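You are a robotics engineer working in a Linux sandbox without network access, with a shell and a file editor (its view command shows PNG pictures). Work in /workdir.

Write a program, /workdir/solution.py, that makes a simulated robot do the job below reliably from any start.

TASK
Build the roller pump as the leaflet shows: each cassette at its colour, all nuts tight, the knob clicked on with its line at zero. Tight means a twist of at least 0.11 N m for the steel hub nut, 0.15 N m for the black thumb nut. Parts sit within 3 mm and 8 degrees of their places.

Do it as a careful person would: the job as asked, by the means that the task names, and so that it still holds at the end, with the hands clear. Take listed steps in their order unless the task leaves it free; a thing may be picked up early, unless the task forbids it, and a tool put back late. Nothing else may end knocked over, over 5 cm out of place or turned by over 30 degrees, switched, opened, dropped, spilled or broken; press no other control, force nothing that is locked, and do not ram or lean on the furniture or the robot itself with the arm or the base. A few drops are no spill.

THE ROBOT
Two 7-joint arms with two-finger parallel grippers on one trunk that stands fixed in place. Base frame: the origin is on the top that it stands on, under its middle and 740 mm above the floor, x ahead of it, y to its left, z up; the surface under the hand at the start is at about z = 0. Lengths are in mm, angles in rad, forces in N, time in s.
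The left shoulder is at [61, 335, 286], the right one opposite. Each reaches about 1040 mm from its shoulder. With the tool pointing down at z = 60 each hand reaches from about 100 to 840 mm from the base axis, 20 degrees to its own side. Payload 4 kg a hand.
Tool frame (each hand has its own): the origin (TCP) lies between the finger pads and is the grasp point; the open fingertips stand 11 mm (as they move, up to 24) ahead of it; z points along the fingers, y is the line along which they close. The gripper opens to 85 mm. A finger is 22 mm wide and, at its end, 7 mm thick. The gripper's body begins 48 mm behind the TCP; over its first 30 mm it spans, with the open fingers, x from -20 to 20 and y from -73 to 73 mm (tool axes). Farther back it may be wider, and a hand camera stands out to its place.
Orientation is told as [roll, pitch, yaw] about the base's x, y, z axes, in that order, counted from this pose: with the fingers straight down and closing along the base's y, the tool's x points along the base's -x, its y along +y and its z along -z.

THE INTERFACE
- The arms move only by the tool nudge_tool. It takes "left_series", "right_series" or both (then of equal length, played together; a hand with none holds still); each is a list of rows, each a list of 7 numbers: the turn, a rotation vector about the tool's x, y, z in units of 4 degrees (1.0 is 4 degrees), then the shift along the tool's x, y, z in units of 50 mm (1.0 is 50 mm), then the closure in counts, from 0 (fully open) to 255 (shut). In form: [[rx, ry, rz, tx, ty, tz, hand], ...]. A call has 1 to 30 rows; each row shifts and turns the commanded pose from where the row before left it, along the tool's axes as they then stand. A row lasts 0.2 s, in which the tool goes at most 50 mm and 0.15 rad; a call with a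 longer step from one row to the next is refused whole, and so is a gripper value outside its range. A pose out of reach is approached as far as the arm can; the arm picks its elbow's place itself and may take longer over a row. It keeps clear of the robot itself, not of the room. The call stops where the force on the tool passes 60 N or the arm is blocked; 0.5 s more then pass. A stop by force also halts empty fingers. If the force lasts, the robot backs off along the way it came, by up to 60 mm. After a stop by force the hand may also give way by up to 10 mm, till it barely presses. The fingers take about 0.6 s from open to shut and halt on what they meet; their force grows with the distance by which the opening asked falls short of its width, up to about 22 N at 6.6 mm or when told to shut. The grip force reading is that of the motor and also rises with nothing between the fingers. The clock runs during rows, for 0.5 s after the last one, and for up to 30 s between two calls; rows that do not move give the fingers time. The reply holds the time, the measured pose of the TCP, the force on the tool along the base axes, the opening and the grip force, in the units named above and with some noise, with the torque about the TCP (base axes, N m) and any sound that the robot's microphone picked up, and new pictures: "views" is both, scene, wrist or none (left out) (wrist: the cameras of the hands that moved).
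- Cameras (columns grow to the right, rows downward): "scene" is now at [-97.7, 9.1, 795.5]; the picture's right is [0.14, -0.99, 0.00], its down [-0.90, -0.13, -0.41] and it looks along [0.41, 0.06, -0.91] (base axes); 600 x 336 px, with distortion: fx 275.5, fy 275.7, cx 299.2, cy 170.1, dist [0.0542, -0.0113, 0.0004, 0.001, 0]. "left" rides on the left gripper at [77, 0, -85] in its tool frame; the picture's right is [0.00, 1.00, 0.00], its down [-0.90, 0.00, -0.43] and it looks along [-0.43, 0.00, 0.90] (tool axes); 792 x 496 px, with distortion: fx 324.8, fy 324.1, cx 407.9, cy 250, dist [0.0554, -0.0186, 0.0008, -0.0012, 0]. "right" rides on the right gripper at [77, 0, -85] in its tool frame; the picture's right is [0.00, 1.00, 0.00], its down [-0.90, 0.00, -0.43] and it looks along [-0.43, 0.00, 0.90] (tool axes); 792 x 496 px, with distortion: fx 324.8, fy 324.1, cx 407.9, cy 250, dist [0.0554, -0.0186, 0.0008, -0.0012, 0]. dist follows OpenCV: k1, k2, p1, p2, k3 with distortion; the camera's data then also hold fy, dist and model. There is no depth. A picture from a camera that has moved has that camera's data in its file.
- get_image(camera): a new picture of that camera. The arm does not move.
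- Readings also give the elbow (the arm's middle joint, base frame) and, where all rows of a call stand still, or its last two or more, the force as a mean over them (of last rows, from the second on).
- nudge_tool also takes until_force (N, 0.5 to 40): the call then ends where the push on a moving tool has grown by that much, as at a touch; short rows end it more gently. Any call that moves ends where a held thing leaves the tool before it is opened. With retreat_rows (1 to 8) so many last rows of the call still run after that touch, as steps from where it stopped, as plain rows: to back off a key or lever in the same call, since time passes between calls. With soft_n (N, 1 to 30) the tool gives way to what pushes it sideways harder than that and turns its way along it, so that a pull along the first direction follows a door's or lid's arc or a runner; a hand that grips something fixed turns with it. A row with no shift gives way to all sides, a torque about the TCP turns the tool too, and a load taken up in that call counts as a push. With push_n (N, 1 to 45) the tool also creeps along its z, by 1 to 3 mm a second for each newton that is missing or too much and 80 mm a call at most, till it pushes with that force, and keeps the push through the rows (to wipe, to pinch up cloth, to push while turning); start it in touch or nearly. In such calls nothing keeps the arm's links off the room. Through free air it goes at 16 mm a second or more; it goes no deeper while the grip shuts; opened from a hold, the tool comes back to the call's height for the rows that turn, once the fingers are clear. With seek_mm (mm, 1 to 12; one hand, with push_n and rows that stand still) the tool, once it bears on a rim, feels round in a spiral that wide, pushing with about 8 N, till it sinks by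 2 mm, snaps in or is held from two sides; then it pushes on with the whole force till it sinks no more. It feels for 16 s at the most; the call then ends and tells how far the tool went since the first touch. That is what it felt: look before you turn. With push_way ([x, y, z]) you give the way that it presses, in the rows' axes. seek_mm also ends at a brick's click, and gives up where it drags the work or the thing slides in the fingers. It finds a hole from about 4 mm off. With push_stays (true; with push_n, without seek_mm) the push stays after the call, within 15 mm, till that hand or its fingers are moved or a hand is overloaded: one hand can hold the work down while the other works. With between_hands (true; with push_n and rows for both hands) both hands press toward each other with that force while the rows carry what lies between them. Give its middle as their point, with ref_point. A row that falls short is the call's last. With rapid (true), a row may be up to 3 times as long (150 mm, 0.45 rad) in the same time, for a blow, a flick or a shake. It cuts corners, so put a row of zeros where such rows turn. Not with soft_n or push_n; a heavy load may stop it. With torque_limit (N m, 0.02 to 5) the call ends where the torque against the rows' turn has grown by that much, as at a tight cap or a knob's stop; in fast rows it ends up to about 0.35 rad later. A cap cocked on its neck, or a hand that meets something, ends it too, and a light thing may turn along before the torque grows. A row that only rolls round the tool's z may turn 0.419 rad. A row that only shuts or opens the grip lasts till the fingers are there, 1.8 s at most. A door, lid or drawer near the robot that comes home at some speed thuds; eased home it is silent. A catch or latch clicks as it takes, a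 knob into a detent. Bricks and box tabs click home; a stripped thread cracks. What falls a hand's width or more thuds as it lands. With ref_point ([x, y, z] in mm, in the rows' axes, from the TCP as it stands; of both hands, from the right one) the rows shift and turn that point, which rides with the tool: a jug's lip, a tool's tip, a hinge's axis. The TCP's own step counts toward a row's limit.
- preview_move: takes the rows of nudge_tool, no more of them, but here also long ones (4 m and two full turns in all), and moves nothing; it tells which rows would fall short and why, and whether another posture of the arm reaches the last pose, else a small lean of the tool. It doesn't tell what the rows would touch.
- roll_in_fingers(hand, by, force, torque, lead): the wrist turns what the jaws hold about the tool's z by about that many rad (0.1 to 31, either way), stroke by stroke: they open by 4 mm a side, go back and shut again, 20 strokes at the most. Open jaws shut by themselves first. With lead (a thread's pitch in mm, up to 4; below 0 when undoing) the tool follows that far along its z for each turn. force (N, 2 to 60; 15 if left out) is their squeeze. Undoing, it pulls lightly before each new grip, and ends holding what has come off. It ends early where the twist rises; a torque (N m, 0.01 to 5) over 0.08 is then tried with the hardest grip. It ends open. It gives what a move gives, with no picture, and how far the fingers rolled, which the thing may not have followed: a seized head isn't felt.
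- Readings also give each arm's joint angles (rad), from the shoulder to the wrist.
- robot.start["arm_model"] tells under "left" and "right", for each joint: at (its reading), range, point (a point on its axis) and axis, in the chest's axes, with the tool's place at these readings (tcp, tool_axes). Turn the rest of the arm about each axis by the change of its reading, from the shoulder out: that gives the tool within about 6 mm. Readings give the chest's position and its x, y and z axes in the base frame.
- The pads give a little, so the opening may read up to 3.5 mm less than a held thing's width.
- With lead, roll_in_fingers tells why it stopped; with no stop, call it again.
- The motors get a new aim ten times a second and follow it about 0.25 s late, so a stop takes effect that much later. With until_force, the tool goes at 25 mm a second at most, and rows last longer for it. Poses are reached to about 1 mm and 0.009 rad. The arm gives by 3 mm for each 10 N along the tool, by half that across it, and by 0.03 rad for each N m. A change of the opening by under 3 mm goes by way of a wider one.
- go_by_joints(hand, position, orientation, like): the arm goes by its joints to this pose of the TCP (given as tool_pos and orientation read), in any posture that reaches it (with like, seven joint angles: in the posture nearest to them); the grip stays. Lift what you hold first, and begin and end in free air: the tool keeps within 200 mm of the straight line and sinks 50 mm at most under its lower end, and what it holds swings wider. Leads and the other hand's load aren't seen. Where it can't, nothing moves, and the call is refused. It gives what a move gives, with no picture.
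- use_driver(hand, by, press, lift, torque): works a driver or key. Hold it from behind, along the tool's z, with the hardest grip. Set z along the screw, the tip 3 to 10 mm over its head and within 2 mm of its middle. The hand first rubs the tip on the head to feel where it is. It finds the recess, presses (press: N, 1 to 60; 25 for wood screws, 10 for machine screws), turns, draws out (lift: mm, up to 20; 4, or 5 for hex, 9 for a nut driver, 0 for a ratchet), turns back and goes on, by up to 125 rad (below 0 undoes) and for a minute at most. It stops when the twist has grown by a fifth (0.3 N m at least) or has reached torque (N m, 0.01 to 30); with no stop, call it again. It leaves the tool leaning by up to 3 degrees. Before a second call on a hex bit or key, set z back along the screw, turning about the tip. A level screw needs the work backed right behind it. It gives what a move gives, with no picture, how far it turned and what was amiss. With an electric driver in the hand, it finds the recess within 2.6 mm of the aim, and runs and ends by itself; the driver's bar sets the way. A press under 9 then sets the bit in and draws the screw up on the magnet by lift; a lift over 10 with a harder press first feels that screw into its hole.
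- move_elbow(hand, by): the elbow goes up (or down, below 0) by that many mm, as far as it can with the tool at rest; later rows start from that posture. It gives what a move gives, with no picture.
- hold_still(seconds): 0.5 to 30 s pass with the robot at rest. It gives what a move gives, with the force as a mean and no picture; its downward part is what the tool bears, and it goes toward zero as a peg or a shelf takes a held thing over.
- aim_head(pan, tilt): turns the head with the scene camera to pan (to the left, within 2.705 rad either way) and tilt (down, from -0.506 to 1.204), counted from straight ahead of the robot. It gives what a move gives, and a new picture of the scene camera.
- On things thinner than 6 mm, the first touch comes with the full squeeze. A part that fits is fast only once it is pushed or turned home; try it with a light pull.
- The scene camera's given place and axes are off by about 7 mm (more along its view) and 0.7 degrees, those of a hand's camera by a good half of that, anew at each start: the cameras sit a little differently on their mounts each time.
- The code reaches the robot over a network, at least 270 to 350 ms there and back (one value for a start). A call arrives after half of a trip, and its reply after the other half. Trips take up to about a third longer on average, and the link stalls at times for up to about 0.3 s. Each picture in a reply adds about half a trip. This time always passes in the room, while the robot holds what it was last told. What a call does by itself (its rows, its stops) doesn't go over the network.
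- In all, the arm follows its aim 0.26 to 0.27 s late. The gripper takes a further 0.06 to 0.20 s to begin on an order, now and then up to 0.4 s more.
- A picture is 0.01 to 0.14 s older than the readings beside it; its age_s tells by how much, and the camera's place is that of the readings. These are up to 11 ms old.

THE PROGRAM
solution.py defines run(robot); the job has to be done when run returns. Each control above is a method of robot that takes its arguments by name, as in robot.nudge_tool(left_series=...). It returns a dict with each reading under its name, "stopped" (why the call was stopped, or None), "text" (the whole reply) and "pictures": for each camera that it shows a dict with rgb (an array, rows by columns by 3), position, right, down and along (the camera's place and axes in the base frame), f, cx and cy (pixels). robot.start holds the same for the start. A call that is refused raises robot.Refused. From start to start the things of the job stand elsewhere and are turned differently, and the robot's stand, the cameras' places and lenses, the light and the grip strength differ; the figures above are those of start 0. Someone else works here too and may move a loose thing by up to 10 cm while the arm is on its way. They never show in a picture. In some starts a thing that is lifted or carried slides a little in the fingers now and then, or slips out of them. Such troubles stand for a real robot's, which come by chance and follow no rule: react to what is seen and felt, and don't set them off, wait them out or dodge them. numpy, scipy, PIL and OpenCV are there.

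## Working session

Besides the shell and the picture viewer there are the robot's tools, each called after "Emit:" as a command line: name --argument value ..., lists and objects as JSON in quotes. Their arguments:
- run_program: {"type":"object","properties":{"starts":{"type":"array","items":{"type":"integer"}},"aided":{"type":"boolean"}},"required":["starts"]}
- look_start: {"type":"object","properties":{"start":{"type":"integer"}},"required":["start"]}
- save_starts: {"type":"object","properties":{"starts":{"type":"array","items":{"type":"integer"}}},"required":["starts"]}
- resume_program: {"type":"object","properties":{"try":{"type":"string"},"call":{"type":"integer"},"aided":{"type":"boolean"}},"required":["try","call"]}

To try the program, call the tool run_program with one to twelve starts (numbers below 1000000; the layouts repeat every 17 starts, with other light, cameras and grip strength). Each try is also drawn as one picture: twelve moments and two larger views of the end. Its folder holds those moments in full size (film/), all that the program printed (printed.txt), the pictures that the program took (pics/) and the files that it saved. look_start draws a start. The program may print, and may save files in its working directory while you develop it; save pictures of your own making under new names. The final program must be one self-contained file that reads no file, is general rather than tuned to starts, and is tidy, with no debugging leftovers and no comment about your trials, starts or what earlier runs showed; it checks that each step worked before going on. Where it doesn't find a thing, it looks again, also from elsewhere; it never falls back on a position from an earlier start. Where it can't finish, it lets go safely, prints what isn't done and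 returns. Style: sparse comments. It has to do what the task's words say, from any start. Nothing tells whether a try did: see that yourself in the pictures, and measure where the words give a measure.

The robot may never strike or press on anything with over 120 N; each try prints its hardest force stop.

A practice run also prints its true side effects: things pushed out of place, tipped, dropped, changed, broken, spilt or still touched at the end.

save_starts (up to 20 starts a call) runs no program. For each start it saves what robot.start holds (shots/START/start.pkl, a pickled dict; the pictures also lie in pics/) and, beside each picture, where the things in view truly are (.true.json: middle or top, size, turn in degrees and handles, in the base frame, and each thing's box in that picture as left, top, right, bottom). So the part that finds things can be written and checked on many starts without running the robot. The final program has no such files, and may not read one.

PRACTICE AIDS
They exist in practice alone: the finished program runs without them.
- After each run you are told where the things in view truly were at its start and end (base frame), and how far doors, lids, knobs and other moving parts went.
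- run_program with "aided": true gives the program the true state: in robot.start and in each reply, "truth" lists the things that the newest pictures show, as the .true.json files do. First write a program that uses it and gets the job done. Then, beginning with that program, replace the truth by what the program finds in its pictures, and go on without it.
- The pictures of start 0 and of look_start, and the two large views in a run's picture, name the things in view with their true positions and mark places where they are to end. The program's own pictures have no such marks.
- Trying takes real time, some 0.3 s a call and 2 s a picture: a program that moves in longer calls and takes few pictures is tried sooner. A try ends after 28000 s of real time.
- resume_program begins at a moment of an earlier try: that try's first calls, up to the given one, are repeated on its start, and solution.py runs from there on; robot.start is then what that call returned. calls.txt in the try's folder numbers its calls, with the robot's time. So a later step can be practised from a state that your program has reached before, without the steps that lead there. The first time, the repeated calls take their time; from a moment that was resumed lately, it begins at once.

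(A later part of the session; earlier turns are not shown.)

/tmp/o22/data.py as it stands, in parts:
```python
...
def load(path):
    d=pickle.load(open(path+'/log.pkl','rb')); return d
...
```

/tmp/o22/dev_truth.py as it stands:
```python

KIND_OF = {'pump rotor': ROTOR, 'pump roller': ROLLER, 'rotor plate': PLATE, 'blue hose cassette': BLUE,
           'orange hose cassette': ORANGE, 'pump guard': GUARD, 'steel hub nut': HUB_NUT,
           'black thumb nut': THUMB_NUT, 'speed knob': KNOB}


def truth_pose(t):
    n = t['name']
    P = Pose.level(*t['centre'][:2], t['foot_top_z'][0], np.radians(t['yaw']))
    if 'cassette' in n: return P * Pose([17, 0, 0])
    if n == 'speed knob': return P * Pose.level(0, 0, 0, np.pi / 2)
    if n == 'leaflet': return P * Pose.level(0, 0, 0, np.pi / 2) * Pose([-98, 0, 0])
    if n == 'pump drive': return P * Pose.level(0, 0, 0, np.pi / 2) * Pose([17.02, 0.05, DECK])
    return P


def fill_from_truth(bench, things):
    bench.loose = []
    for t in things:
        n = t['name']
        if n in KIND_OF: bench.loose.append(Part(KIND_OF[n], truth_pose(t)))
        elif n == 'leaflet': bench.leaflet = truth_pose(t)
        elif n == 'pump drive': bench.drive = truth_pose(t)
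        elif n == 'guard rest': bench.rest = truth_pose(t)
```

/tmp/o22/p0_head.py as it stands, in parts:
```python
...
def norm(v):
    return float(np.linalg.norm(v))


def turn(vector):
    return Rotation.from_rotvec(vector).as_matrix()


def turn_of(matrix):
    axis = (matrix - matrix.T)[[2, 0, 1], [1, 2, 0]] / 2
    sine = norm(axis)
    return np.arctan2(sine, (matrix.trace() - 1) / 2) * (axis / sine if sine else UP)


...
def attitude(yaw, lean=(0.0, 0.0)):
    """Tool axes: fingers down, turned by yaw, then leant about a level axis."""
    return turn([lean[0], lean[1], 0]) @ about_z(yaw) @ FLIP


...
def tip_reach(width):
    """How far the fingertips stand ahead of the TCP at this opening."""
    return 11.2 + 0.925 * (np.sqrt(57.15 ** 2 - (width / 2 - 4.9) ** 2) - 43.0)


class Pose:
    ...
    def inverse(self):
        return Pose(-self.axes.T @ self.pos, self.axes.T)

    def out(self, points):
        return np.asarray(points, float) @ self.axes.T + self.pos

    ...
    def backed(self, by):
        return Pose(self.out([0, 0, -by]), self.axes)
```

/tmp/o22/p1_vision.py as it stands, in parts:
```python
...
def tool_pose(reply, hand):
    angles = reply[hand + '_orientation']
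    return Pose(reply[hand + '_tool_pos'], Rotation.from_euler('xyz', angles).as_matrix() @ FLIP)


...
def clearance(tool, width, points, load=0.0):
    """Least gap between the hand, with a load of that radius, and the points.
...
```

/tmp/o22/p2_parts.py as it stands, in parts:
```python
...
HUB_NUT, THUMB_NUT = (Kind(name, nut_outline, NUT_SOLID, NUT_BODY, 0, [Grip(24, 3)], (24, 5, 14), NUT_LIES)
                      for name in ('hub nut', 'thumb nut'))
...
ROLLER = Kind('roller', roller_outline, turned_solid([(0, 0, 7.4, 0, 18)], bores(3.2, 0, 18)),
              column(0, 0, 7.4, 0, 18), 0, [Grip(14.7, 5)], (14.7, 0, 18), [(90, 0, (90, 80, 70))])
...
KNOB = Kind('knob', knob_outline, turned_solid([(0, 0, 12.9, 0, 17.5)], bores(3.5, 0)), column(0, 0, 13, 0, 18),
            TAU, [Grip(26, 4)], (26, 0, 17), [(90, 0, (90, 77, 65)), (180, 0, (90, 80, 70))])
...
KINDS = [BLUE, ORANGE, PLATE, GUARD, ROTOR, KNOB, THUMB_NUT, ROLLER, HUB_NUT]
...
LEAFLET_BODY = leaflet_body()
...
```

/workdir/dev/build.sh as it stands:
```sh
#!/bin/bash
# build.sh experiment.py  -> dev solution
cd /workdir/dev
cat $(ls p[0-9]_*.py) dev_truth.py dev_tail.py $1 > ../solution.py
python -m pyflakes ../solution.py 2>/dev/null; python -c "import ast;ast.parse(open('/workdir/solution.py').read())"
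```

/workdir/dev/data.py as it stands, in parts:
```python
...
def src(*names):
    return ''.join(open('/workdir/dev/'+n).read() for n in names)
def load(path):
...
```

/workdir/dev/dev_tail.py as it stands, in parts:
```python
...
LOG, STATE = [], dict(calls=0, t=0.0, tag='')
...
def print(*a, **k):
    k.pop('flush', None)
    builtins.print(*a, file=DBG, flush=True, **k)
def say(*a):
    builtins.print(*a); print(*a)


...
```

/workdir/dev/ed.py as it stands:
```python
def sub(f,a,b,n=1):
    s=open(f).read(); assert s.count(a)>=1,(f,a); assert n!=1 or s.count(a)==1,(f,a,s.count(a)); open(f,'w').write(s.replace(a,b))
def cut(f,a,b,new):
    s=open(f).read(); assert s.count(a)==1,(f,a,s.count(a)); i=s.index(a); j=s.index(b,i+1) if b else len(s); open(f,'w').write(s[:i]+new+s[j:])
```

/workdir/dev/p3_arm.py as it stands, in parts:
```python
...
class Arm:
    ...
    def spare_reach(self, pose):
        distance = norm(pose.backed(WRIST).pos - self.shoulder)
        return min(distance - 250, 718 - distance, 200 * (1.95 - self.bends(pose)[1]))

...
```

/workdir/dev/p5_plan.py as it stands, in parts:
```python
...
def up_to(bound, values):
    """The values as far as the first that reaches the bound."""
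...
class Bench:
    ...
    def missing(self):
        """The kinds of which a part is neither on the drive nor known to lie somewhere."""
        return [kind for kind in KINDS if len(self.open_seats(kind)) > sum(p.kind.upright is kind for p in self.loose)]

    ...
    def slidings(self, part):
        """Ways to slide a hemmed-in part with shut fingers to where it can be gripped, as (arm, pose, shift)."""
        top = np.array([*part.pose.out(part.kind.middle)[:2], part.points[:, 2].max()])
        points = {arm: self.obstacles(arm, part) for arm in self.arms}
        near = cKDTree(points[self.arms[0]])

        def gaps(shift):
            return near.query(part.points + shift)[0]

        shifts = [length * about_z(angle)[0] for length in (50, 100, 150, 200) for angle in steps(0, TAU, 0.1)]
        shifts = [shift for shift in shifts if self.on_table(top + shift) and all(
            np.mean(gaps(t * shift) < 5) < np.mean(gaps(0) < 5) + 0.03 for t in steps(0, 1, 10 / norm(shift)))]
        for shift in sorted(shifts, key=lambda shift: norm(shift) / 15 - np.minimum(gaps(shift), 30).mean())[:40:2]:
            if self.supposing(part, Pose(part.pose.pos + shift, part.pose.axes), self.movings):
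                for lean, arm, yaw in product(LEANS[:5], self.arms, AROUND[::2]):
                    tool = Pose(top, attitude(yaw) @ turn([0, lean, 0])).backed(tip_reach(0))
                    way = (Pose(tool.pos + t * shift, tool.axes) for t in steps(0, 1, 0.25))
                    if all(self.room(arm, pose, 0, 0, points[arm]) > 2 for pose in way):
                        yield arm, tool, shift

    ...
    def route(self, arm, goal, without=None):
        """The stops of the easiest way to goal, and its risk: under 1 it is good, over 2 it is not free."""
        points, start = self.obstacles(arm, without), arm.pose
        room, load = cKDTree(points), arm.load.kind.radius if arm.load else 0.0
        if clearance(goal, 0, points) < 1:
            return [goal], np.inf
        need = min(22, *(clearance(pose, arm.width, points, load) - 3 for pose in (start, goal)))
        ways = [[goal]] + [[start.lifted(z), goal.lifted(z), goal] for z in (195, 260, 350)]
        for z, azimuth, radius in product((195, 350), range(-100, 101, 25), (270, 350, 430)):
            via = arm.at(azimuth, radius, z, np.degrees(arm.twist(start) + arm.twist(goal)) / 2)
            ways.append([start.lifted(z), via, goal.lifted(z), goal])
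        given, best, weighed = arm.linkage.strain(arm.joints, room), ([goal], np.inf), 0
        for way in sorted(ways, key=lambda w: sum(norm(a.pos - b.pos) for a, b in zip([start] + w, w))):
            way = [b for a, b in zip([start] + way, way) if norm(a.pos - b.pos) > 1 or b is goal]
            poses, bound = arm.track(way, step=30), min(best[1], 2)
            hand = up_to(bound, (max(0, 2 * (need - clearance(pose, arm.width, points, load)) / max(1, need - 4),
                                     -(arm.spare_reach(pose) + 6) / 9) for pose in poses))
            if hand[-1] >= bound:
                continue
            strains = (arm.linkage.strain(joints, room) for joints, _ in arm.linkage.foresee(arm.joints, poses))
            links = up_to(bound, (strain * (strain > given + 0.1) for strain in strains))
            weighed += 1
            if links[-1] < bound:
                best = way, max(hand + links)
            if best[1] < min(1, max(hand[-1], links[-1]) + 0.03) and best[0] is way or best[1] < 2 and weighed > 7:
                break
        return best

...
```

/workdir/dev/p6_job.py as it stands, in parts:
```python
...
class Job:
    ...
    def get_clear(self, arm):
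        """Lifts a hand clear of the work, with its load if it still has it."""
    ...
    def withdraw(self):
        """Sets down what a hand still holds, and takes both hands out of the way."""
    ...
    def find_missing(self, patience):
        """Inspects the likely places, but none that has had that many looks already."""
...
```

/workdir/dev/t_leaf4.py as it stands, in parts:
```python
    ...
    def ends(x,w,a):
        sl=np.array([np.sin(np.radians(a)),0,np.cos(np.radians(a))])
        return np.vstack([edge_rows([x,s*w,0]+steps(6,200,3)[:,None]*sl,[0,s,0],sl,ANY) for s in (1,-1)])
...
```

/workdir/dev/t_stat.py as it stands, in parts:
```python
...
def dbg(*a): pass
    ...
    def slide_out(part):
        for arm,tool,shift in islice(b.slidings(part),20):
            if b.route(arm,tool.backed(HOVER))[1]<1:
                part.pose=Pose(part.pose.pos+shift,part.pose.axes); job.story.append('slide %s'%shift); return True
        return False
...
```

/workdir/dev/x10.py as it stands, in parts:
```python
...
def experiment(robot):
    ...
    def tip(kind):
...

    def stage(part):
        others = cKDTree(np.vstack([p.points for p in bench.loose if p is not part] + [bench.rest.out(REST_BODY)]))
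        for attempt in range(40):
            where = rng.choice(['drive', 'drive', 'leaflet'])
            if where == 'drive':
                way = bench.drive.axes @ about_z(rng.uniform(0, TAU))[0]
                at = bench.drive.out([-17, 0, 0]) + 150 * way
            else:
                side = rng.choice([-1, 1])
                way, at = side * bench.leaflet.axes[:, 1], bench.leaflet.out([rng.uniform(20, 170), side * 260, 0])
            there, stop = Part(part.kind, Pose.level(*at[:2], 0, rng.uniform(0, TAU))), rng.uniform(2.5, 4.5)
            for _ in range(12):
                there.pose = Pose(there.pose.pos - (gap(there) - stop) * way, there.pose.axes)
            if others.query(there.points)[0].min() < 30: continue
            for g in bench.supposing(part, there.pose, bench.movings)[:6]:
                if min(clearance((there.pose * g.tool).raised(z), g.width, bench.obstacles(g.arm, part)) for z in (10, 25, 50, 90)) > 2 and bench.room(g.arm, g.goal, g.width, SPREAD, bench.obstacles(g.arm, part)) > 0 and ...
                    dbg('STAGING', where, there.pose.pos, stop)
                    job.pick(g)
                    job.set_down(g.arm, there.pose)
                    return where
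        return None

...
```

```bash
cd /workdir/dev; export OMP_NUM_THREADS=1 OPENBLAS_NUM_THREADS=1; cat > g1.py <<'E'
import sys,pickle,glob,data
exec(data.src('p0_head.py','p1_vision.py','p2_parts.py','p3_arm.py','p4_search.py','p5_plan.py','p6_job.py','dev_truth.py'))
np.set_printoptions(precision=1,suppress=True,linewidth=200)
run,h,a,b=sys.argv[1],sys.argv[2],int(sys.argv[3]),int(sys.argv[4])
L,S=pickle.load(open(glob.glob('/workdir/runs/%s*/log.pkl'%run)[0],'rb'))
est=Pose(*S[0][1]['leaflet'])
R={n:r for n,_,_,r in L}
T0=[truth_pose(t) for t in R[a]['truth'] if t['name']=='leaflet'][0]
print('est',est.pos,np.degrees(est.yaw),'true',T0.pos,np.degrees(T0.yaw))
print([t for t in R[a]['truth'] if t['name']=='leaflet'])
for n in range(a,b):
    p,q=tool_pose(R[n],h),tool_pose(R[n+1],h); w=R[n+1][h+'_width']
    for name,P in (('est',est),('true',T0)):
        pts=P.out(LEAFLET_BODY)
        print(n,name,w,np.array([clearance(Pose(p.pos+t*(q.pos-p.pos),p.axes@turn(t*turn_of(p.axes.T@q.axes))),w,pts,13) for t in np.linspace(0,1,15)]))
    print('   rows',len(L[n][2].get(h+'_series',[])), np.round(np.array(L[n][2].get(h+'_series',[[0]*7]))[:,3:6]*50).tolist()[:20])
E
python g1.py 032_start533 right 94 100; python g1.py 032_start534 left 41 46
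```

```text
est [ 407.8 -208.9    0. ] -2.1405633073037653 true [ 408.1 -208.6    0. ] -2.0000000000000027
[{'name': 'leaflet', 'centre': [506.0, -212.0, 133.0], 'size': [420.0, 193.0, 265.0], 'yaw': -92.0, 'tilt': 0, 'foot_top_z': [0.0, 265.0]}]
94 est 25.8 [40.  40.  38.   4.6  1.5  0.7 -1.  -1.  -1.  -1.  -1.3 -3.9 -3.9 -3.9 -3.9]
94 true 25.8 [40.  40.  37.8  4.1  1.5  0.6 -1.  -1.  -1.  -1.  -1.  -3.8 -3.9 -3.9 -3.7]
   rows 18 [[31.0, -2.0, -13.0], [31.0, -2.0, -13.0], [31.0, -1.0, -13.0], [31.0, -0.0, -13.0], [31.0, -0.0, -13.0], [31.0, 0.0, -13.0], [31.0, 0.0, -13.0], [31.0, 0.0, -13.0], [31.0, -0.0, -13.0], [31.0, -0.0, -13.0], [31.0, -1.0, -13.0], [31.0, -1.0, -13.0], [31.0, -2.0, -13.0], [31.0, -2.0, -13.0], [31.0, -2.0, -13.0], [31.0, -2.0, -13.0], [31.0, -2.0, -13.0], [31.0, -2.0, -13.0]]
95 est 25.8 [-3.9 -3.9 -3.  -3.9 -2.8 -3.9 -3.  -3.9 -3.3 -2.3 -2.3 -1.2  0.4  2.2  2. ]
95 true 25.8 [-3.7 -3.9 -2.8 -3.9 -2.4 -3.9 -2.7 -3.9 -2.9 -3.1 -2.8 -1.2  0.6  2.4  2.3]
   rows 2 [[13.0, 1.0, 28.0], [13.0, 1.0, 28.0]]
96 est 25.8 [2.  2.  2.  2.1 2.1 2.1 2.1 2.2 2.2 2.2 2.2 2.3 2.3 2.3 2.4]
96 true 25.8 [2.3 2.4 2.4 2.4 2.4 2.5 2.5 2.5 2.5 2.6 2.6 2.6 2.7 2.7 2.7]
   rows 1 [[0.0, 0.0, 0.0]]
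97 est 25.8 [2.4 2.7 3.  3.3 3.6 3.3 2.4 1.5 1.1 1.3 1.5 1.8 2.1 2.4 2.7]
97 true 25.8 [2.7 3.  3.3 3.6 3.9 3.4 2.5 1.8 1.4 1.6 1.9 2.2 2.5 2.8 3.1]
   rows 1 [[5.0, 1.0, 14.0]]
98 est 25.8 [ 2.7  3.   3.4  3.6  2.9  2.2  1.5  0.8  0.1 -0.6 -1.3 -1.9 -2.6 -3.3 -3.9]
98 true 25.8 [ 3.1  3.4  3.7  3.8  3.1  2.4  1.7  1.   0.3 -0.4 -1.1 -1.8 -2.4 -3.1 -3.8]
   rows 9 [[1.0, -0.0, 2.0], [1.0, -0.0, 2.0], [1.0, -0.0, 2.0], [1.0, -0.0, 2.0], [1.0, -0.0, 2.0], [1.0, -0.0, 2.0], [1.0, -0.0, 2.0], [1.0, 0.0, 2.0], [1.0, 0.0, 2.0]]
99 est 38.9 [-3.9 -3.9 -3.9 -3.9 -3.9 -3.9 -3.9 -3.9 -3.9 -3.9 -3.9 -3.9 -3.9 -3.9 -3.9]
99 true 38.9 [-3.8 -3.8 -3.8 -3.8 -3.8 -3.8 -3.8 -3.8 -3.8 -3.8 -3.8 -3.8 -3.8 -3.8 -3.8]
   rows 1 [[0.0, 0.0, 0.0]]
est [448.8 103.    0. ] -0.6405633073037652 true [449.  104.7   0. ] -1.0000000000000016
[{'name': 'leaflet', 'centre': [547.0, 103.0, 133.0], 'size': [420.0, 193.0, 265.0], 'yaw': -91.0, 'tilt': 0, 'foot_top_z': [0.0, 265.0]}]
41 est 23.9 [40.  40.  40.  40.  40.  40.  40.  40.  29.4 14.4  1.4 -1.  -3.4 -3.9 -3.6]
41 true 23.9 [40.  40.  40.  40.  40.  40.  40.  40.  30.5 15.5  2.3 -1.  -2.3 -3.9 -3.9]
   rows 9 [[19.0, 22.0, -14.0], [19.0, 23.0, -14.0], [18.0, 23.0, -14.0], [18.0, 24.0, -14.0], [18.0, 24.0, -14.0], [17.0, 24.0, -14.0], [17.0, 24.0, -13.0], [17.0, 24.0, -13.0], [17.0, 24.0, -13.0]]
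42 est 23.9 [-3.6 -2.8 -0.1  0.9  2.   2.1  2.3  4.9  6.4  7.8  9.8 12.  13.7 14.7 15.5]
42 true 23.9 [-3.9 -3.9 -1.3  0.   0.8  1.1  0.9  3.6  4.8  6.   8.  10.3 11.9 13.2 14.2]
   rows 2 [[19.0, -0.0, 26.0], [19.0, -0.0, 26.0]]
43 est 23.9 [15.5 15.5 15.5 15.5 15.5 15.5 15.5 15.5 15.5 15.5 15.5 15.5 15.4 15.4 15.4]
43 true 23.9 [14.2 14.2 14.2 14.2 14.2 14.2 14.2 14.2 14.2 14.2 14.2 14.2 14.2 14.2 14.2]
   rows 1 [[0.0, 0.0, 0.0]]
44 est 23.9 [15.4 14.5 13.6 12.8 11.9 11.1 10.3  9.5  8.7  7.8  7.   6.2  5.4  4.5  3.7]
44 true 23.9 [14.2 13.9 13.  12.1 11.2 10.4  9.5  8.7  7.9  7.1  6.3  5.5  4.7  3.9  3.1]
   rows 1 [[10.0, -1.0, 11.0]]
45 est 23.9 [ 3.7  3.2  2.7  2.1  1.6  1.1  0.6  0.1 -0.5 -1.  -1.5 -2.  -2.6 -3.1 -3.6]
45 true 23.9 [ 3.1  2.5  2.   1.5  1.   0.5 -0.1 -0.6 -1.1 -1.6 -2.1 -2.5 -2.9 -3.4 -3.9]
   rows 8 [[1.0, -0.0, 2.0], [1.0, -0.0, 2.0], [1.0, -0.0, 2.0], [1.0, -0.0, 2.0], [1.0, -0.0, 2.0], [1.0, -0.0, 2.0], [1.0, -0.0, 2.0], [1.0, -0.0, 2.0]]
```

```bash
cd /workdir/dev; grep -h -A3 "\] slide " ../runs/*/dbg.txt | grep -v "nudge_tool" | cut -c1-170 | head -70; grep -l "\] slide " ../runs/*/dbg.txt; cat ed.py; cat t_stat.py | head -60
```

```text
[61 239] slide guard right [ 426.67 -359.45   34.66] [-1.5  59.98  0.  ]
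[65 255] slid [ -1.57  57.65 -10.76] [ 0.  -3.6  5.9]
[70 267]   upright 0.53 0.39
--
[61 239] slide guard right [ 426.87 -359.57   35.26] [  11.21 -149.58    0.  ]
[65 259] slid [  11.93 -149.33  -11.26] [-0.9  1.8  5.9]
[70 271]   upright 0.73 0.86
--
[101 238] slide knob right [ 446.88 -447.6    40.01] [ 34.91 -35.79   0.  ]
[105 277] slid [ 34.72 -29.2  -11.91] [-0.1 -1.2  0.3]
[110 286] inspected knob knob 1 [ 474.75 -463.18    0.  ] -174.81 0.11 0.00 False
--
[116 300] slide knob right [ 450.88 -450.07   40.01] [ 34.91 -35.79   0.  ]
[120 338] slid [ 35.02 -28.13 -12.71] [ 0.5 -0.1 -0.4]
[125 347] inspected knob knob 1 [ 478.37 -465.58   -0.  ] -174.21 0.12 0.00 False
--
[131 360] slide knob right [ 454.42 -450.79   40.01] [ 34.91 -35.79   0.  ]
[135 399] slid [ 35.78 -29.11 -11.81] [ 0.6 -0.5 -0.6]
[140 409] inspected knob knob 1 [ 479.25 -464.92    0.  ] -174.93 0.11 0.00 False
--
[146 421] slide knob right [ 455.07 -449.62   40.01] [ 34.91 -35.79   0.  ]
[150 460] slid [ 35.03 -28.88 -12.21] [ 0.2 -0.2  0.3]
[155 470] inspected knob knob 1 [ 488.46 -463.6     0.  ] -154.09 0.13 0.00 False
../runs/016_start16/dbg.txt
../runs/017_start16/dbg.txt
../runs/032_start533/dbg.txt
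def sub(f,a,b,n=1):
    s=open(f).read(); assert s.count(a)>=1,(f,a); assert n!=1 or s.count(a)==1,(f,a,s.count(a)); open(f,'w').write(s.replace(a,b))
def cut(f,a,b,new):
    s=open(f).read(); assert s.count(a)==1,(f,a,s.count(a)); i=s.index(a); j=s.index(b,i+1) if b else len(s); open(f,'w').write(s[:i]+new+s[j:])
"""Planning statistics: plain builds, and tipped parts at random places."""
from data import *
import json,time,os,multiprocessing as mp
os.environ['OMP_NUM_THREADS']='1'
exec(src('p0_head.py','p1_vision.py','p2_parts.py','p3_arm.py','p4_search.py','p5_plan.py','p6_job.py','dev_truth.py'))
np.set_printoptions(precision=0,suppress=True,linewidth=200)
cv2.setNumThreads(1)
def dbg(*a): pass
LAY=pickle.load(open('layouts.pkl','rb'))
def job_of(i):
    class R: start=pickle.load(open(f'../shots/{i}/start.pkl','rb')); Refused=KeyError
    job=Job(R); b=job.bench; fill_from_truth(b,LAY[i]); d=b.drive.pos
    b.table=np.array([[-70,d[1]-700],[d[0]+430,d[1]+700]]); b.walls=walls(b.table)
    for a in job.arms: a.suppose([a.parking]); a.joints=a.linkage.elbow_lifted(a.joints)
    job.story=[]
    def trav(arm,goal):
        way,risk=b.route(arm,goal)
        if risk>=1: job.story.append('RISK%.1f'%risk)
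        arm.suppose(way)
    def pick(g):
        a=g.arm; job.park(b.other(a)); job.last_arm=a; a.width=g.width+SPREAD; trav(a,g.goal.backed(HOVER)); a.suppose([g.goal,g.goal.raised(12).backed(93)])
        b.loose.remove(g.part); a.load=g.part; job.g=g; a.width=g.width
    def set_down(a,place):
        g=job.g; goal=place*g.tool; trav(a,goal.raised(90)); a.suppose([goal,goal.backed(45).raised(60)]); a.load=None
        b.used.append((g.part.kind,place.pos[:2])); k=g.part.kind; name=k.name+str(k.upright.lies.index(k))
        if g.landing:
            lies=k.upright.lies; tilt=lambda ax:np.degrees(np.arccos(np.clip(ax[2,2],-1,1)))
            inner=INNER[k]; ax=place.axes@inner
            cand=[l for l in lies if abs(tilt(INNER[l])-tilt(ax))<abs(tilt(inner)-tilt(ax))-1] or [k.upright]
            k=min(cand,key=lambda l:abs(tilt(INNER[l])-tilt(ax))+(30 if k.upright is PLATE and l is not PLATE else 0))
            if k.upright in (PLATE,ROTOR): k=k.upright
            yaw=np.arctan2(ax[1,2],ax[0,2]) if k not in KINDS else place.yaw
            b.loose.append(Part(k,Pose.level(*place.pos[:2],0,yaw)))
        else: b.loose.append(Part(k,Pose.level(*place.pos[:2],0,place.yaw)))
        job.story.append('%s:%s%s'%(a.name[0],'turn ' if g.landing else 'move ',name))
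    def slide_out(part):
        for arm,tool,shift in islice(b.slidings(part),20):
            if b.route(arm,tool.backed(HOVER))[1]<1:
                part.pose=Pose(part.pose.pos+shift,part.pose.axes); job.story.append('slide %s'%shift); return True
        return False
    job.pick,job.set_down,job.travel,job.slide_out=pick,set_down,trav,slide_out
    for a in job.arms: a.unwind=lambda a=a:setattr(a,"joints",a.easy_joints.copy())
    for a in job.arms: a.lift_elbow=lambda a=a:setattr(a,"joints",a.linkage.elbow_lifted(a.joints))
    def mount(step):
        a,seat=job.fetch(step); g=job.g; goal=b.seating(a,seat,g.width,g.tool)[1]*g.tool
        trav(a,goal.raised(90)); a.suppose([goal,goal.raised(90)]); a.load=None; seat.filled=True
    job.mount=mount
    return job
INNER={}
for k in KINDS:
    INNER[k]=np.eye(3)
    for l in k.lies[1:]:
        e=k.solid(np.array([0,0,1e4]))
        P,Q=k.body-k.body.mean(0),l.body-l.body.mean(0); INNER[l]=Rotation.align_vectors(Q,P)[0].as_matrix()
def plain(i):
    job=job_of(i); t0=time.time()
    try:
        for step in job.bench.steps:
            while not all(s.filled for s in step): job.mount(step)
    except (Trouble,Stuck) as e: job.story.append('FAIL %s'%e)
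```

```bash
cd /workdir/dev; export OMP_NUM_THREADS=1 OPENBLAS_NUM_THREADS=1
python - <<'E'
from ed import *
sub('p5_plan.py','''        need = min(22, *(clearance(pose, arm.width, points, load) - 3 for pose in (start, goal)))
''','''        ends = [(pose.pos, clearance(pose, arm.width, points, load) - 3) for pose in (start, goal)]

        def squeeze(pose):
            """The hand may come as close as it is at an end of the way, but only near that end."""
            need = min(22, *(gap + norm((pose.pos - end)[:2]) / 5 for end, gap in ends))
            return max(0, 2 * (need - clearance(pose, arm.width, points, load)) / max(1, need - 4),
                       -(arm.spare_reach(pose) + 6) / 9)

''')
cut('p5_plan.py','            hand = up_to(bound, (max(0, 2','            if hand[-1] >= bound','''            hand = up_to(bound, map(squeeze, poses))
''')
sub('p5_plan.py','''                    tool = Pose(top, attitude(yaw) @ turn([0, lean, 0])).backed(tip_reach(0))
''','''                    lowest_edge = Pose([-11 * np.sign(lean), 0, tip_reach(0)])
                    tool = Pose(top, attitude(yaw) @ turn([0, lean, 0])) * lowest_edge.inverse()
''')
E
sed -n '/def route/,/def can_carry/p' p5_plan.py; sed -n 60,120p t_stat.py; (time python t_stat.py plain) 2>&1 | tail -24
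```

```text
    def route(self, arm, goal, without=None):
        """The stops of the easiest way to goal, and its risk: under 1 it is good, over 2 it is not free."""
        points, start = self.obstacles(arm, without), arm.pose
        room, load = cKDTree(points), arm.load.kind.radius if arm.load else 0.0
        if clearance(goal, 0, points) < 1:
            return [goal], np.inf
        ends = [(pose.pos, clearance(pose, arm.width, points, load) - 3) for pose in (start, goal)]

        def squeeze(pose):
            """The hand may come as close as it is at an end of the way, but only near that end."""
            need = min(22, *(gap + norm((pose.pos - end)[:2]) / 5 for end, gap in ends))
            return max(0, 2 * (need - clearance(pose, arm.width, points, load)) / max(1, need - 4),
                       -(arm.spare_reach(pose) + 6) / 9)

        ways = [[goal]] + [[start.lifted(z), goal.lifted(z), goal] for z in (195, 260, 350)]
        for z, azimuth, radius in product((195, 350), range(-100, 101, 25), (270, 350, 430)):
            via = arm.at(azimuth, radius, z, np.degrees(arm.twist(start) + arm.twist(goal)) / 2)
            ways.append([start.lifted(z), via, goal.lifted(z), goal])
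        given, best, weighed = arm.linkage.strain(arm.joints, room), ([goal], np.inf), 0
        for way in sorted(ways, key=lambda w: sum(norm(a.pos - b.pos) for a, b in zip([start] + w, w))):
            way = [b for a, b in zip([start] + way, way) if norm(a.pos - b.pos) > 1 or b is goal]
            poses, bound = arm.track(way, step=30), min(best[1], 2)
            hand = up_to(bound, map(squeeze, poses))
            if hand[-1] >= bound:
                continue
            strains = (arm.linkage.strain(joints, room) for joints, _ in arm.linkage.foresee(arm.joints, poses))
            links = up_to(bound, (strain * (strain > given + 0.1) for strain in strains))
            weighed += 1
            if links[-1] < bound:
                best = way, max(hand + links)
            if best[1] < min(1, max(hand[-1], links[-1]) + 0.03) and best[0] is way or best[1] < 2 and weighed > 7:
                break
        return best

    def can_carry(self, grasp, place):
    except (Trouble,Stuck) as e: job.story.append('FAIL %s'%e)
    return i,job.story,round(time.time()-t0)
def tipped(n):
    rng=np.random.default_rng(n); job=job_of([i for i in range(17) if i!=15][n%16]); b=job.bench; t0=time.time()
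    k=int(rng.integers(13)); seat=b.seats[k]; step=[s for s in b.steps if seat in s][0]
    for s in b.seats:
        if s is seat or s not in step and b.seats.index(s)>k: continue
        s.filled=True; b.loose.remove([p for p in b.loose if p.kind is s.kind][0])
    old=[p for p in b.loose if p.kind is seat.kind][0]; b.loose.remove(old)
    lie=seat.kind.lies[int(rng.integers(len(seat.kind.lies)))]
    tree=cKDTree(b.obstacles(job.arms[0]))
    while True:
        at=old.pose.pos+rng.uniform(0,.8)*(b.drive.pos-old.pose.pos)+rng.normal(0,45,3)
        part=Part(lie,Pose.level(*at[:2],0,rng.uniform(0,TAU))); dr=b.drive.into(part.pose.pos)
        if tree.query(part.points)[0].min()>5 and not(-92<dr[0]<58 and abs(dr[1])<80) and b.leaflet.into(part.pose.pos)[0]<0: break
    b.loose.append(part); gap=tree.query(part.points)[0].min(); ok=True
    try: job.mount(step); job.park(job.last_arm)
    except (Trouble,Stuck) as e: job.story.append('FAIL'); ok=False
    return n,ok,lie.name,lie.upright.lies.index(lie),part.pose.pos[:2],round(gap),job.story,round(time.time()-t0)
if __name__=='__main__':
    with mp.Pool(2) as P:
        if sys.argv[1]=='plain':
            for r in P.imap(plain,[*range(15),16]): print(r,flush=True)
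        else:
            res=[]
            for r in P.imap(tipped,[int(a) for a in sys.argv[2:]] if len(sys.argv)>3 else range(int(sys.argv[2]))):
                res.append(r)
                if not r[1] or r[-1]>25 or len(r[-2])>2 or 'RISK' in str(r): print(r,flush=True)
            print(np.mean([r[1] for r in res]),np.mean([r[-1] for r in res]))
(0, [], 5)
(1, ['r:move roller0', 'l:move orange cassette0', 'r:move thumb nut0'], 9)
(2, ['r:move plate0', 'l:move blue cassette0', 'r:move orange cassette0'], 8)
(3, ['l:move roller0', 'r:move orange cassette0', 'r:move thumb nut0'], 7)
(4, ['l:move blue cassette0', 'l:move orange cassette0', 'r:move thumb nut0'], 9)
(5, ['l:move roller0', 'r:move blue cassette0', 'r:move orange cassette0'], 8)
(6, ['r:move blue cassette0', 'r:move orange cassette0'], 7)
(7, ['l:move roller0', 'r:move orange cassette0'], 6)
(8, ['l:move roller0', 'r:move orange cassette0'], 7)
(9, ['l:move plate0', 'r:move blue cassette0', 'r:move orange cassette0'], 7)
(10, ['l:move roller0', 'r:move orange cassette0', 'r:move guard0'], 8)
(11, ['l:move rotor0', 'r:move orange cassette0', 'r:move thumb nut0'], 7)
(12, ['r:move blue cassette0', 'r:move orange cassette0'], 6)
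(13, ['r:move roller0', 'r:move roller0', 'l:move orange cassette0', 'r:move thumb nut0', 'r:move thumb nut0'], 12)
(14, ['r:move orange cassette0'], 6)
(16, ['r:move blue cassette0', 'r:move orange cassette0'], 6)

real	1m2.219s
user	1m57.831s
sys	0m0.339s
```

```bash
cd /workdir/dev; export OMP_NUM_THREADS=1 OPENBLAS_NUM_THREADS=1; python - <<'E'
s=open('x10.py').read()
head=s[:s.index("    def stage(part):")]
tail='''
    global LEANS
    every = LEANS.copy()
    for n, kind in enumerate(([KNOB, HUB_NUT, ROLLER, THUMB_NUT] * 3)[k0:k0 + 5]):
        if STATE['t'] > 520: break
        STATE['kind'] = None
        try:
            if n % 2: tip(kind)
            parts = sorted((p for p in bench.loose if p.kind.upright is kind), key=lambda p: (p.kind in KINDS, -min(norm(p.pose.pos[:2] - a.shoulder[:2]) for a in job.arms)))
            if not parts: continue
            part = parts[0]
            lean = rng.choice(every[[0, 1, 3, 4, 3, 4]])
            LEANS = np.r_[[lean] * 5, every]
            before = part.pose.pos.copy()
            done = job.slide_out(part)
            LEANS = every
            if bench.missing(): job.find_missing(3)
            now = min((p for p in bench.loose if p.kind.upright is kind), key=lambda p: norm(p.pose.pos - before), default=None)
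            result.append('%s%s lean %.0f %s moved %s as %s' % (kind.name, kind.lies.index(part.kind), np.degrees(lean), done, now and np.round(now.pose.pos - before)[:2], now and kind.lies.index(now.kind)))
        except (Trouble, robot.Refused) as e:
            dbg('trouble', e)
            LEANS = every
            job.get_clear(job.last_arm)
    say(result)
    job.withdraw()
'''
open('x14.py','w').write(head+tail)
E
./build.sh x14.py; (python t_stat.py tipped 120 > /tmp/tipped.txt 2>&1; python t_edge.py 112 > /tmp/edge.txt 2>&1) & 
sleep 1; cat t_edge.py | tail -25
```

```text
    trees={k:cKDTree(v) for k,v in things.items()}
    want=['leaflet','leaflet','drive','parts','leaflet','base','trunk','drive'][n//16%8]
    while True:
        at=old.pose.pos+rng.uniform(0,.8)*(b.drive.pos-old.pose.pos)+rng.normal(0,90,3); way=about_z(rng.uniform(0,TAU))[0]
        part=Part(lie,Pose.level(*at[:2],0,rng.uniform(0,TAU))); dr=b.drive.into(part.pose.pos); lf=b.leaflet.into(part.pose.pos)
        if -92<dr[0]<58 and abs(dr[1])<80 or lf[0]>0 and abs(lf[1])<212 or min(t.query(part.points)[0].min() for t in trees.values())<8 or not b.on_table(part.pose.pos): continue
        gone=0; stop=rng.uniform(1.5,5)
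        while gone<350:
            gaps={k:t.query(part.points,distance_upper_bound=60)[0].min() for k,t in trees.items()}; hit=min(gaps,key=gaps.get)
            if gaps[hit]<stop+.2: break
            d=min(gaps[hit],60)-stop; part.pose=Pose(part.pose.pos+d*way,part.pose.axes); gone+=d
        if gone<350 and hit==want and part.pose.pos[0]>-30: break
    lf=b.leaflet.into(part.pose.pos)[:2]; e=ERR[n%len(ERR)]; b.leaflet=b.leaflet*Pose.level(e[0],e[1],0,np.radians(e[2]))
    b.loose.append(part); ok=True; at=part.pose.pos[:2]
    if show: return job,part,step
    try: job.mount(step); job.park(job.last_arm)
    except (Trouble,Stuck) as e: job.story.append('FAIL'); ok=False
    return n,ok,hit,lie.name,lie.upright.lies.index(lie),lf if hit=='leaflet' else at,job.story,round(time.time()-t0)
if __name__=='__main__':
    with mp.Pool(2) as P:
        res=[]
        for r in P.imap(edge,[int(a) for a in sys.argv[1:]] if len(sys.argv)>2 else range(int(sys.argv[1]))):
            res.append(r)
            if not r[1] or 'RISK' in str(r) or len(sys.argv)>2: print(r,flush=True)
        for h in ('leaflet','drive','parts','base','trunk'): print(h,sum(r[1] for r in res if r[2]==h),'of',sum(r[2]==h for r in res))
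```

Emit:
run_program --starts '[538,539,540,541]' --aided true

```text
start 538: the program ran to its end; ended at 391 s after 150 calls; force stops 0; side effects: none; picture: runs/033_start538/film.png
truly, at the start (base frame, mm): pump rotor middle [198.0, 301.0, 16.0], turned 92.0 degrees; pump roller middle [117.0, 66.0, 9.0], turned -86.0 degrees; pump roller middle [321.0, 228.0, 9.0], turned 176.0 degrees; pump roller middle [247.0, 182.0, 9.0], turned -123.0 degrees; pump roller middle [370.0, 273.0, 9.0], turned -154.0 degrees; rotor plate middle [369.0, 118.0, 7.0], turned -3.0 degrees; blue hose cassette middle [161.0, -93.0, 18.0], turned 89.0 degrees; orange hose cassette middle [198.0, -397.0, 18.0], turned 169.0 degrees; pump guard middle [309.0, -236.0, 16.0], turned -62.0 degrees; steel hub nut middle [428.0, 202.0, 7.0], turned -173.0 degrees; black thumb nut middle [191.0, -284.0, 7.0], turned 117.0 degrees; black thumb nut middle [361.0, -345.0, 7.0], turned -83.0 degrees; speed knob middle [475.0, 267.0, 9.0], turned 160.0 degrees; pump drive middle [323.0, -50.0, 54.0], turned -90.0 degrees; leaflet middle [560.0, -71.0, 133.0], turned -78.0 degrees; guard rest middle [309.0, -236.0, 7.0], turned -62.0 degrees
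truly, at the end (base frame, mm): 
['roller0 lean 24 True moved [30.  1.] as 1', 'thumb nut0 lean 24 True moved [ 5. -3.] as 0', 'knob0 lean 0 True moved [35.  2.] as 0', 'hub nut3 lean -24 True moved [11.  0.] as 3', 'roller1 lean 0 True moved [10.  1.] as 1']

start 539: the program ran to its end; ended at 414 s after 158 calls; force stops 0; side effects: none; picture: runs/033_start539/film.png
truly, at the start (base frame, mm): pump rotor middle [526.0, 220.0, 16.0], turned -154.0 degrees; pump roller middle [336.0, 87.0, 9.0], turned -130.0 degrees; pump roller middle [320.0, 256.0, 9.0], turned -1.0 degrees; pump roller middle [299.0, 84.0, 9.0], turned -117.0 degrees; pump roller middle [306.0, 135.0, 9.0], turned -123.0 degrees; rotor plate middle [85.0, 173.0, 7.0], turned 60.0 degrees; blue hose cassette middle [171.0, -311.0, 18.0], turned -84.0 degrees; orange hose cassette middle [189.0, -477.0, 18.0], turned -22.0 degrees; pump guard middle [336.0, -284.0, 16.0], turned -70.0 degrees; steel hub nut middle [422.0, 100.0, 7.0], turned 1.0 degrees; black thumb nut middle [385.0, -414.0, 7.0], turned -98.0 degrees; black thumb nut middle [369.0, -473.0, 7.0], turned -156.0 degrees; speed knob middle [289.0, 303.0, 9.0], turned -173.0 degrees; leaflet middle [602.0, -78.0, 133.0], turned -100.0 degrees; pump drive middle [323.0, -100.0, 54.0], turned -90.0 degrees; guard rest middle [336.0, -284.0, 7.0], turned -70.0 degrees
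truly, at the end (base frame, mm): 
['roller0 lean 12 True moved [ 25. -11.] as 0', 'thumb nut3 lean -24 True moved [16.  0.] as 3', 'knob0 lean 0 True moved [-17. -28.] as 0', 'hub nut3 lean -24 True moved [24.  1.] as 3', 'roller0 lean -24 True moved [10. -2.] as 0']

start 540: the program ran to its end; ended at 484 s after 183 calls; force stops 0; side effects: none; picture: runs/033_start540/film.png
truly, at the start (base frame, mm): pump rotor middle [274.0, 153.0, 16.0], turned 178.0 degrees; pump roller middle [150.0, 239.0, 9.0], turned -166.0 degrees; pump roller middle [244.0, 239.0, 9.0], turned -41.0 degrees; pump roller middle [197.0, 169.0, 9.0], turned -127.0 degrees; pump roller middle [129.0, 313.0, 9.0], turned 30.0 degrees; rotor plate middle [68.0, 115.0, 7.0], turned 58.0 degrees; blue hose cassette middle [54.0, -178.0, 18.0], turned 12.0 degrees; orange hose cassette middle [167.0, -215.0, 18.0], turned -98.0 degrees; pump guard middle [301.0, -240.0, 16.0], turned -88.0 degrees; steel hub nut middle [338.0, 250.0, 7.0], turned -112.0 degrees; black thumb nut middle [147.0, -332.0, 7.0], turned -111.0 degrees; black thumb nut middle [235.0, -318.0, 7.0], turned 172.0 degrees; speed knob middle [277.0, 290.0, 9.0], turned -151.0 degrees; leaflet middle [454.0, -39.0, 133.0], turned -92.0 degrees; pump drive middle [223.0, 0.0, 54.0], turned -90.0 degrees; guard rest middle [301.0, -240.0, 7.0], turned -88.0 degrees
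truly, at the end (base frame, mm): pump rotor middle [274.0, 153.0, 16.0], turned 178.0 degrees; pump roller middle [150.0, 239.0, 9.0], turned -166.0 degrees; pump roller middle [244.0, 239.0, 9.0], turned -41.0 degrees; pump roller middle [207.0, 145.0, 7.0], turned -155.0 degrees; pump roller middle [129.0, 313.0, 9.0], turned 30.0 degrees; rotor plate middle [68.0, 115.0, 7.0], turned 58.0 degrees; blue hose cassette middle [54.0, -178.0, 18.0], turned 12.0 degrees; orange hose cassette middle [167.0, -215.0, 18.0], turned -98.0 degrees; pump guard middle [301.0, -240.0, 16.0], turned -88.0 degrees; steel hub nut middle [386.0, 249.0, 7.0], turned -112.0 degrees; black thumb nut middle [147.0, -332.0, 7.0], turned -111.0 degrees; black thumb nut middle [234.0, -318.0, 7.0], turned 171.0 degrees; speed knob middle [390.0, -374.0, 13.0], turned 167.0 degrees; leaflet middle [454.0, -39.0, 133.0], turned -92.0 degrees
['thumb nut0 lean -24 True moved [-1.  1.] as 0', 'knob1 lean -24 True moved [-1.  0.] as 1', 'hub nut0 lean 24 True moved [48. -1.] as 0', 'roller0 lean -24 True moved [  9. -23.] as 1', 'thumb nut0 lean 24 True moved [ 0. -1.] as 0']

start 541: the program ran to its end; ended at 400 s after 162 calls; force stops 0; side effects: none; picture: runs/033_start541/film.png
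truly, at the start (base frame, mm): pump rotor middle [126.0, 189.0, 16.0], turned 23.0 degrees; pump roller middle [220.0, 72.0, 9.0], turned 177.0 degrees; pump roller middle [209.0, 230.0, 9.0], turned -70.0 degrees; pump roller middle [193.0, 107.0, 9.0], turned -115.0 degrees; pump roller middle [366.0, 150.0, 9.0], turned -30.0 degrees; rotor plate middle [370.0, 69.0, 7.0], turned -31.0 degrees; blue hose cassette middle [271.0, -251.0, 18.0], turned 86.0 degrees; orange hose cassette middle [170.0, -387.0, 18.0], turned 99.0 degrees; pump guard middle [375.0, -281.0, 16.0], turned -80.0 degrees; steel hub nut middle [478.0, 202.0, 7.0], turned 129.0 degrees; black thumb nut middle [398.0, -393.0, 7.0], turned -145.0 degrees; black thumb nut middle [470.0, -394.0, 7.0], turned 6.0 degrees; speed knob middle [359.0, 231.0, 9.0], turned 119.0 degrees; pump drive middle [323.0, -100.0, 54.0], turned -90.0 degrees; leaflet middle [550.0, -140.0, 133.0], turned -89.0 degrees; guard rest middle [375.0, -281.0, 7.0], turned -80.0 degrees
truly, at the end (base frame, mm): 
['knob0 lean 24 True moved [33. -1.] as 0', 'hub nut3 lean -24 True moved [22. -0.] as 3', 'roller0 lean 24 True moved [47. -1.] as 0', 'thumb nut3 lean 12 True moved [ 45. -15.] as 3', 'knob0 lean -24 True moved [8. 1.] as 0']
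```

```bash
cd /workdir/dev; cat /tmp/tipped.txt | cut -c1-220; echo; cat /tmp/edge.txt | cut -c1-220; pgrep -fa "t_stat|t_edge" | head -3; sed -n 1,12p t_edge.py
```

```text
(15, False, 'knob', 2, array([ 420., -116.]), 10, ['FAIL'], 126)
(19, True, 'blue cassette', 1, array([188., -66.]), 8, ['slide [-25. -43.   0.]', 'r:move blue cassette1', 'l:turn blue cassette1'], 5)
(61, False, 'plate', 0, array([105.,  37.]), 15, ['FAIL'], 17)
(84, True, 'orange cassette', 2, array([ 131., -198.]), 6, ['slide [-25. -43.   0.]', 'l:move orange cassette2', 'l:turn orange cassette2', 'l:turn orange cassette1'], 9)
(109, True, 'blue cassette', 1, array([ 203., -160.]), 8, ['slide [ 18. -47.   0.]', 'l:move blue cassette1', 'l:turn blue cassette1'], 4)
0.9833333333333333 3.9833333333333334

(92, False, 'base', 'hub nut', 2, array([  44., -275.]), ['FAIL'], 14)
(96, False, 'trunk', 'knob', 2, array([26., 60.]), ['FAIL'], 73)
(97, False, 'trunk', 'roller', 1, array([58., 25.]), ['FAIL'], 14)
(101, False, 'trunk', 'roller', 1, array([ 58., -17.]), ['FAIL'], 16)
(102, False, 'trunk', 'hub nut', 0, array([63., 20.]), ['FAIL'], 26)
(109, False, 'trunk', 'thumb nut', 2, array([ 14., -60.]), ['FAIL'], 27)
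(111, False, 'trunk', 'hub nut', 0, array([ 63., -14.]), ['FAIL'], 24)
leaflet 48 of 48
drive 16 of 16
parts 16 of 16
base 15 of 16
trunk 10 of 16
"""Dropped parts that have rolled against something."""
from t_stat import *
import t_stat
ERR=pickle.load(open('leaf_err2.pkl','rb'))
def true_leaflet():
    b=block((0,3.5),(-210,210),(0,265),3); b[:,0]+=b[:,2]*np.tan(np.pi/6)
    return np.vstack([b,block((0,192),(-210,210),(0,3),3)])
TL=true_leaflet()
def edge(n,show=False):
    rng=np.random.default_rng(n); job=job_of([i for i in range(17) if i!=15][n%16]); b=job.bench; t0=time.time()
    k=int(rng.choice([1,2,3,4,6,6,10,11,12,12,0,5])); seat=b.seats[k]; step=[s for s in b.steps if seat in s][0]
    for s in b.seats:
```

```bash
cd /workdir/dev; export OMP_NUM_THREADS=1 OPENBLAS_NUM_THREADS=1; mkdir -p /tmp/o32 && cp old32/p*.py /tmp/o32/ && cp t_stat.py data.py dev_truth.py layouts.pkl /tmp/o32/ && cd /tmp/o32 && sed -i "s#/workdir/dev/'+n#/tmp/o32/'+n#" data.py && sed -i "s#\.\./shots#/workdir/shots#" t_stat.py && sed -i "s/if not r\[1\] or r\[-1\]>25/if 1 or r[-1]>25/" t_stat.py && python t_stat.py tipped 15 61 | cut -c1-200; cd /workdir/dev; sed -i "s/if not r\[1\] or 'RISK' in str(r) or len/if not r[1] or 'RISK' in str(r) or 'slide' in str(r) or len/" t_edge.py; timeout 420 python t_edge.py 96 | cut -c1-200
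```

```text
(15, True, 'knob', 2, array([391., -75.]), 10, ['slide [-29.  41.   0.]', 'r:turn knob2', 'r:turn knob1'], 21)
(61, False, 'plate', 0, array([105.,  37.]), 15, ['FAIL'], 18)
0.5 19.5
(45, True, 'drive', 'plate', 1, array([115., -62.]), ['slide [ -6. -50.   0.]', 'l:move plate1', 'l:turn plate1'], 20)
(70, True, 'leaflet', 'thumb nut', 1, array([ -14., -169.]), ['slide [-33. -37.   0.]', 'r:turn thumb nut1'], 3)
(92, False, 'base', 'hub nut', 2, array([  44., -275.]), ['FAIL'], 12)
leaflet 48 of 48
drive 16 of 16
parts 16 of 16
base 15 of 16
trunk 0 of 0
```

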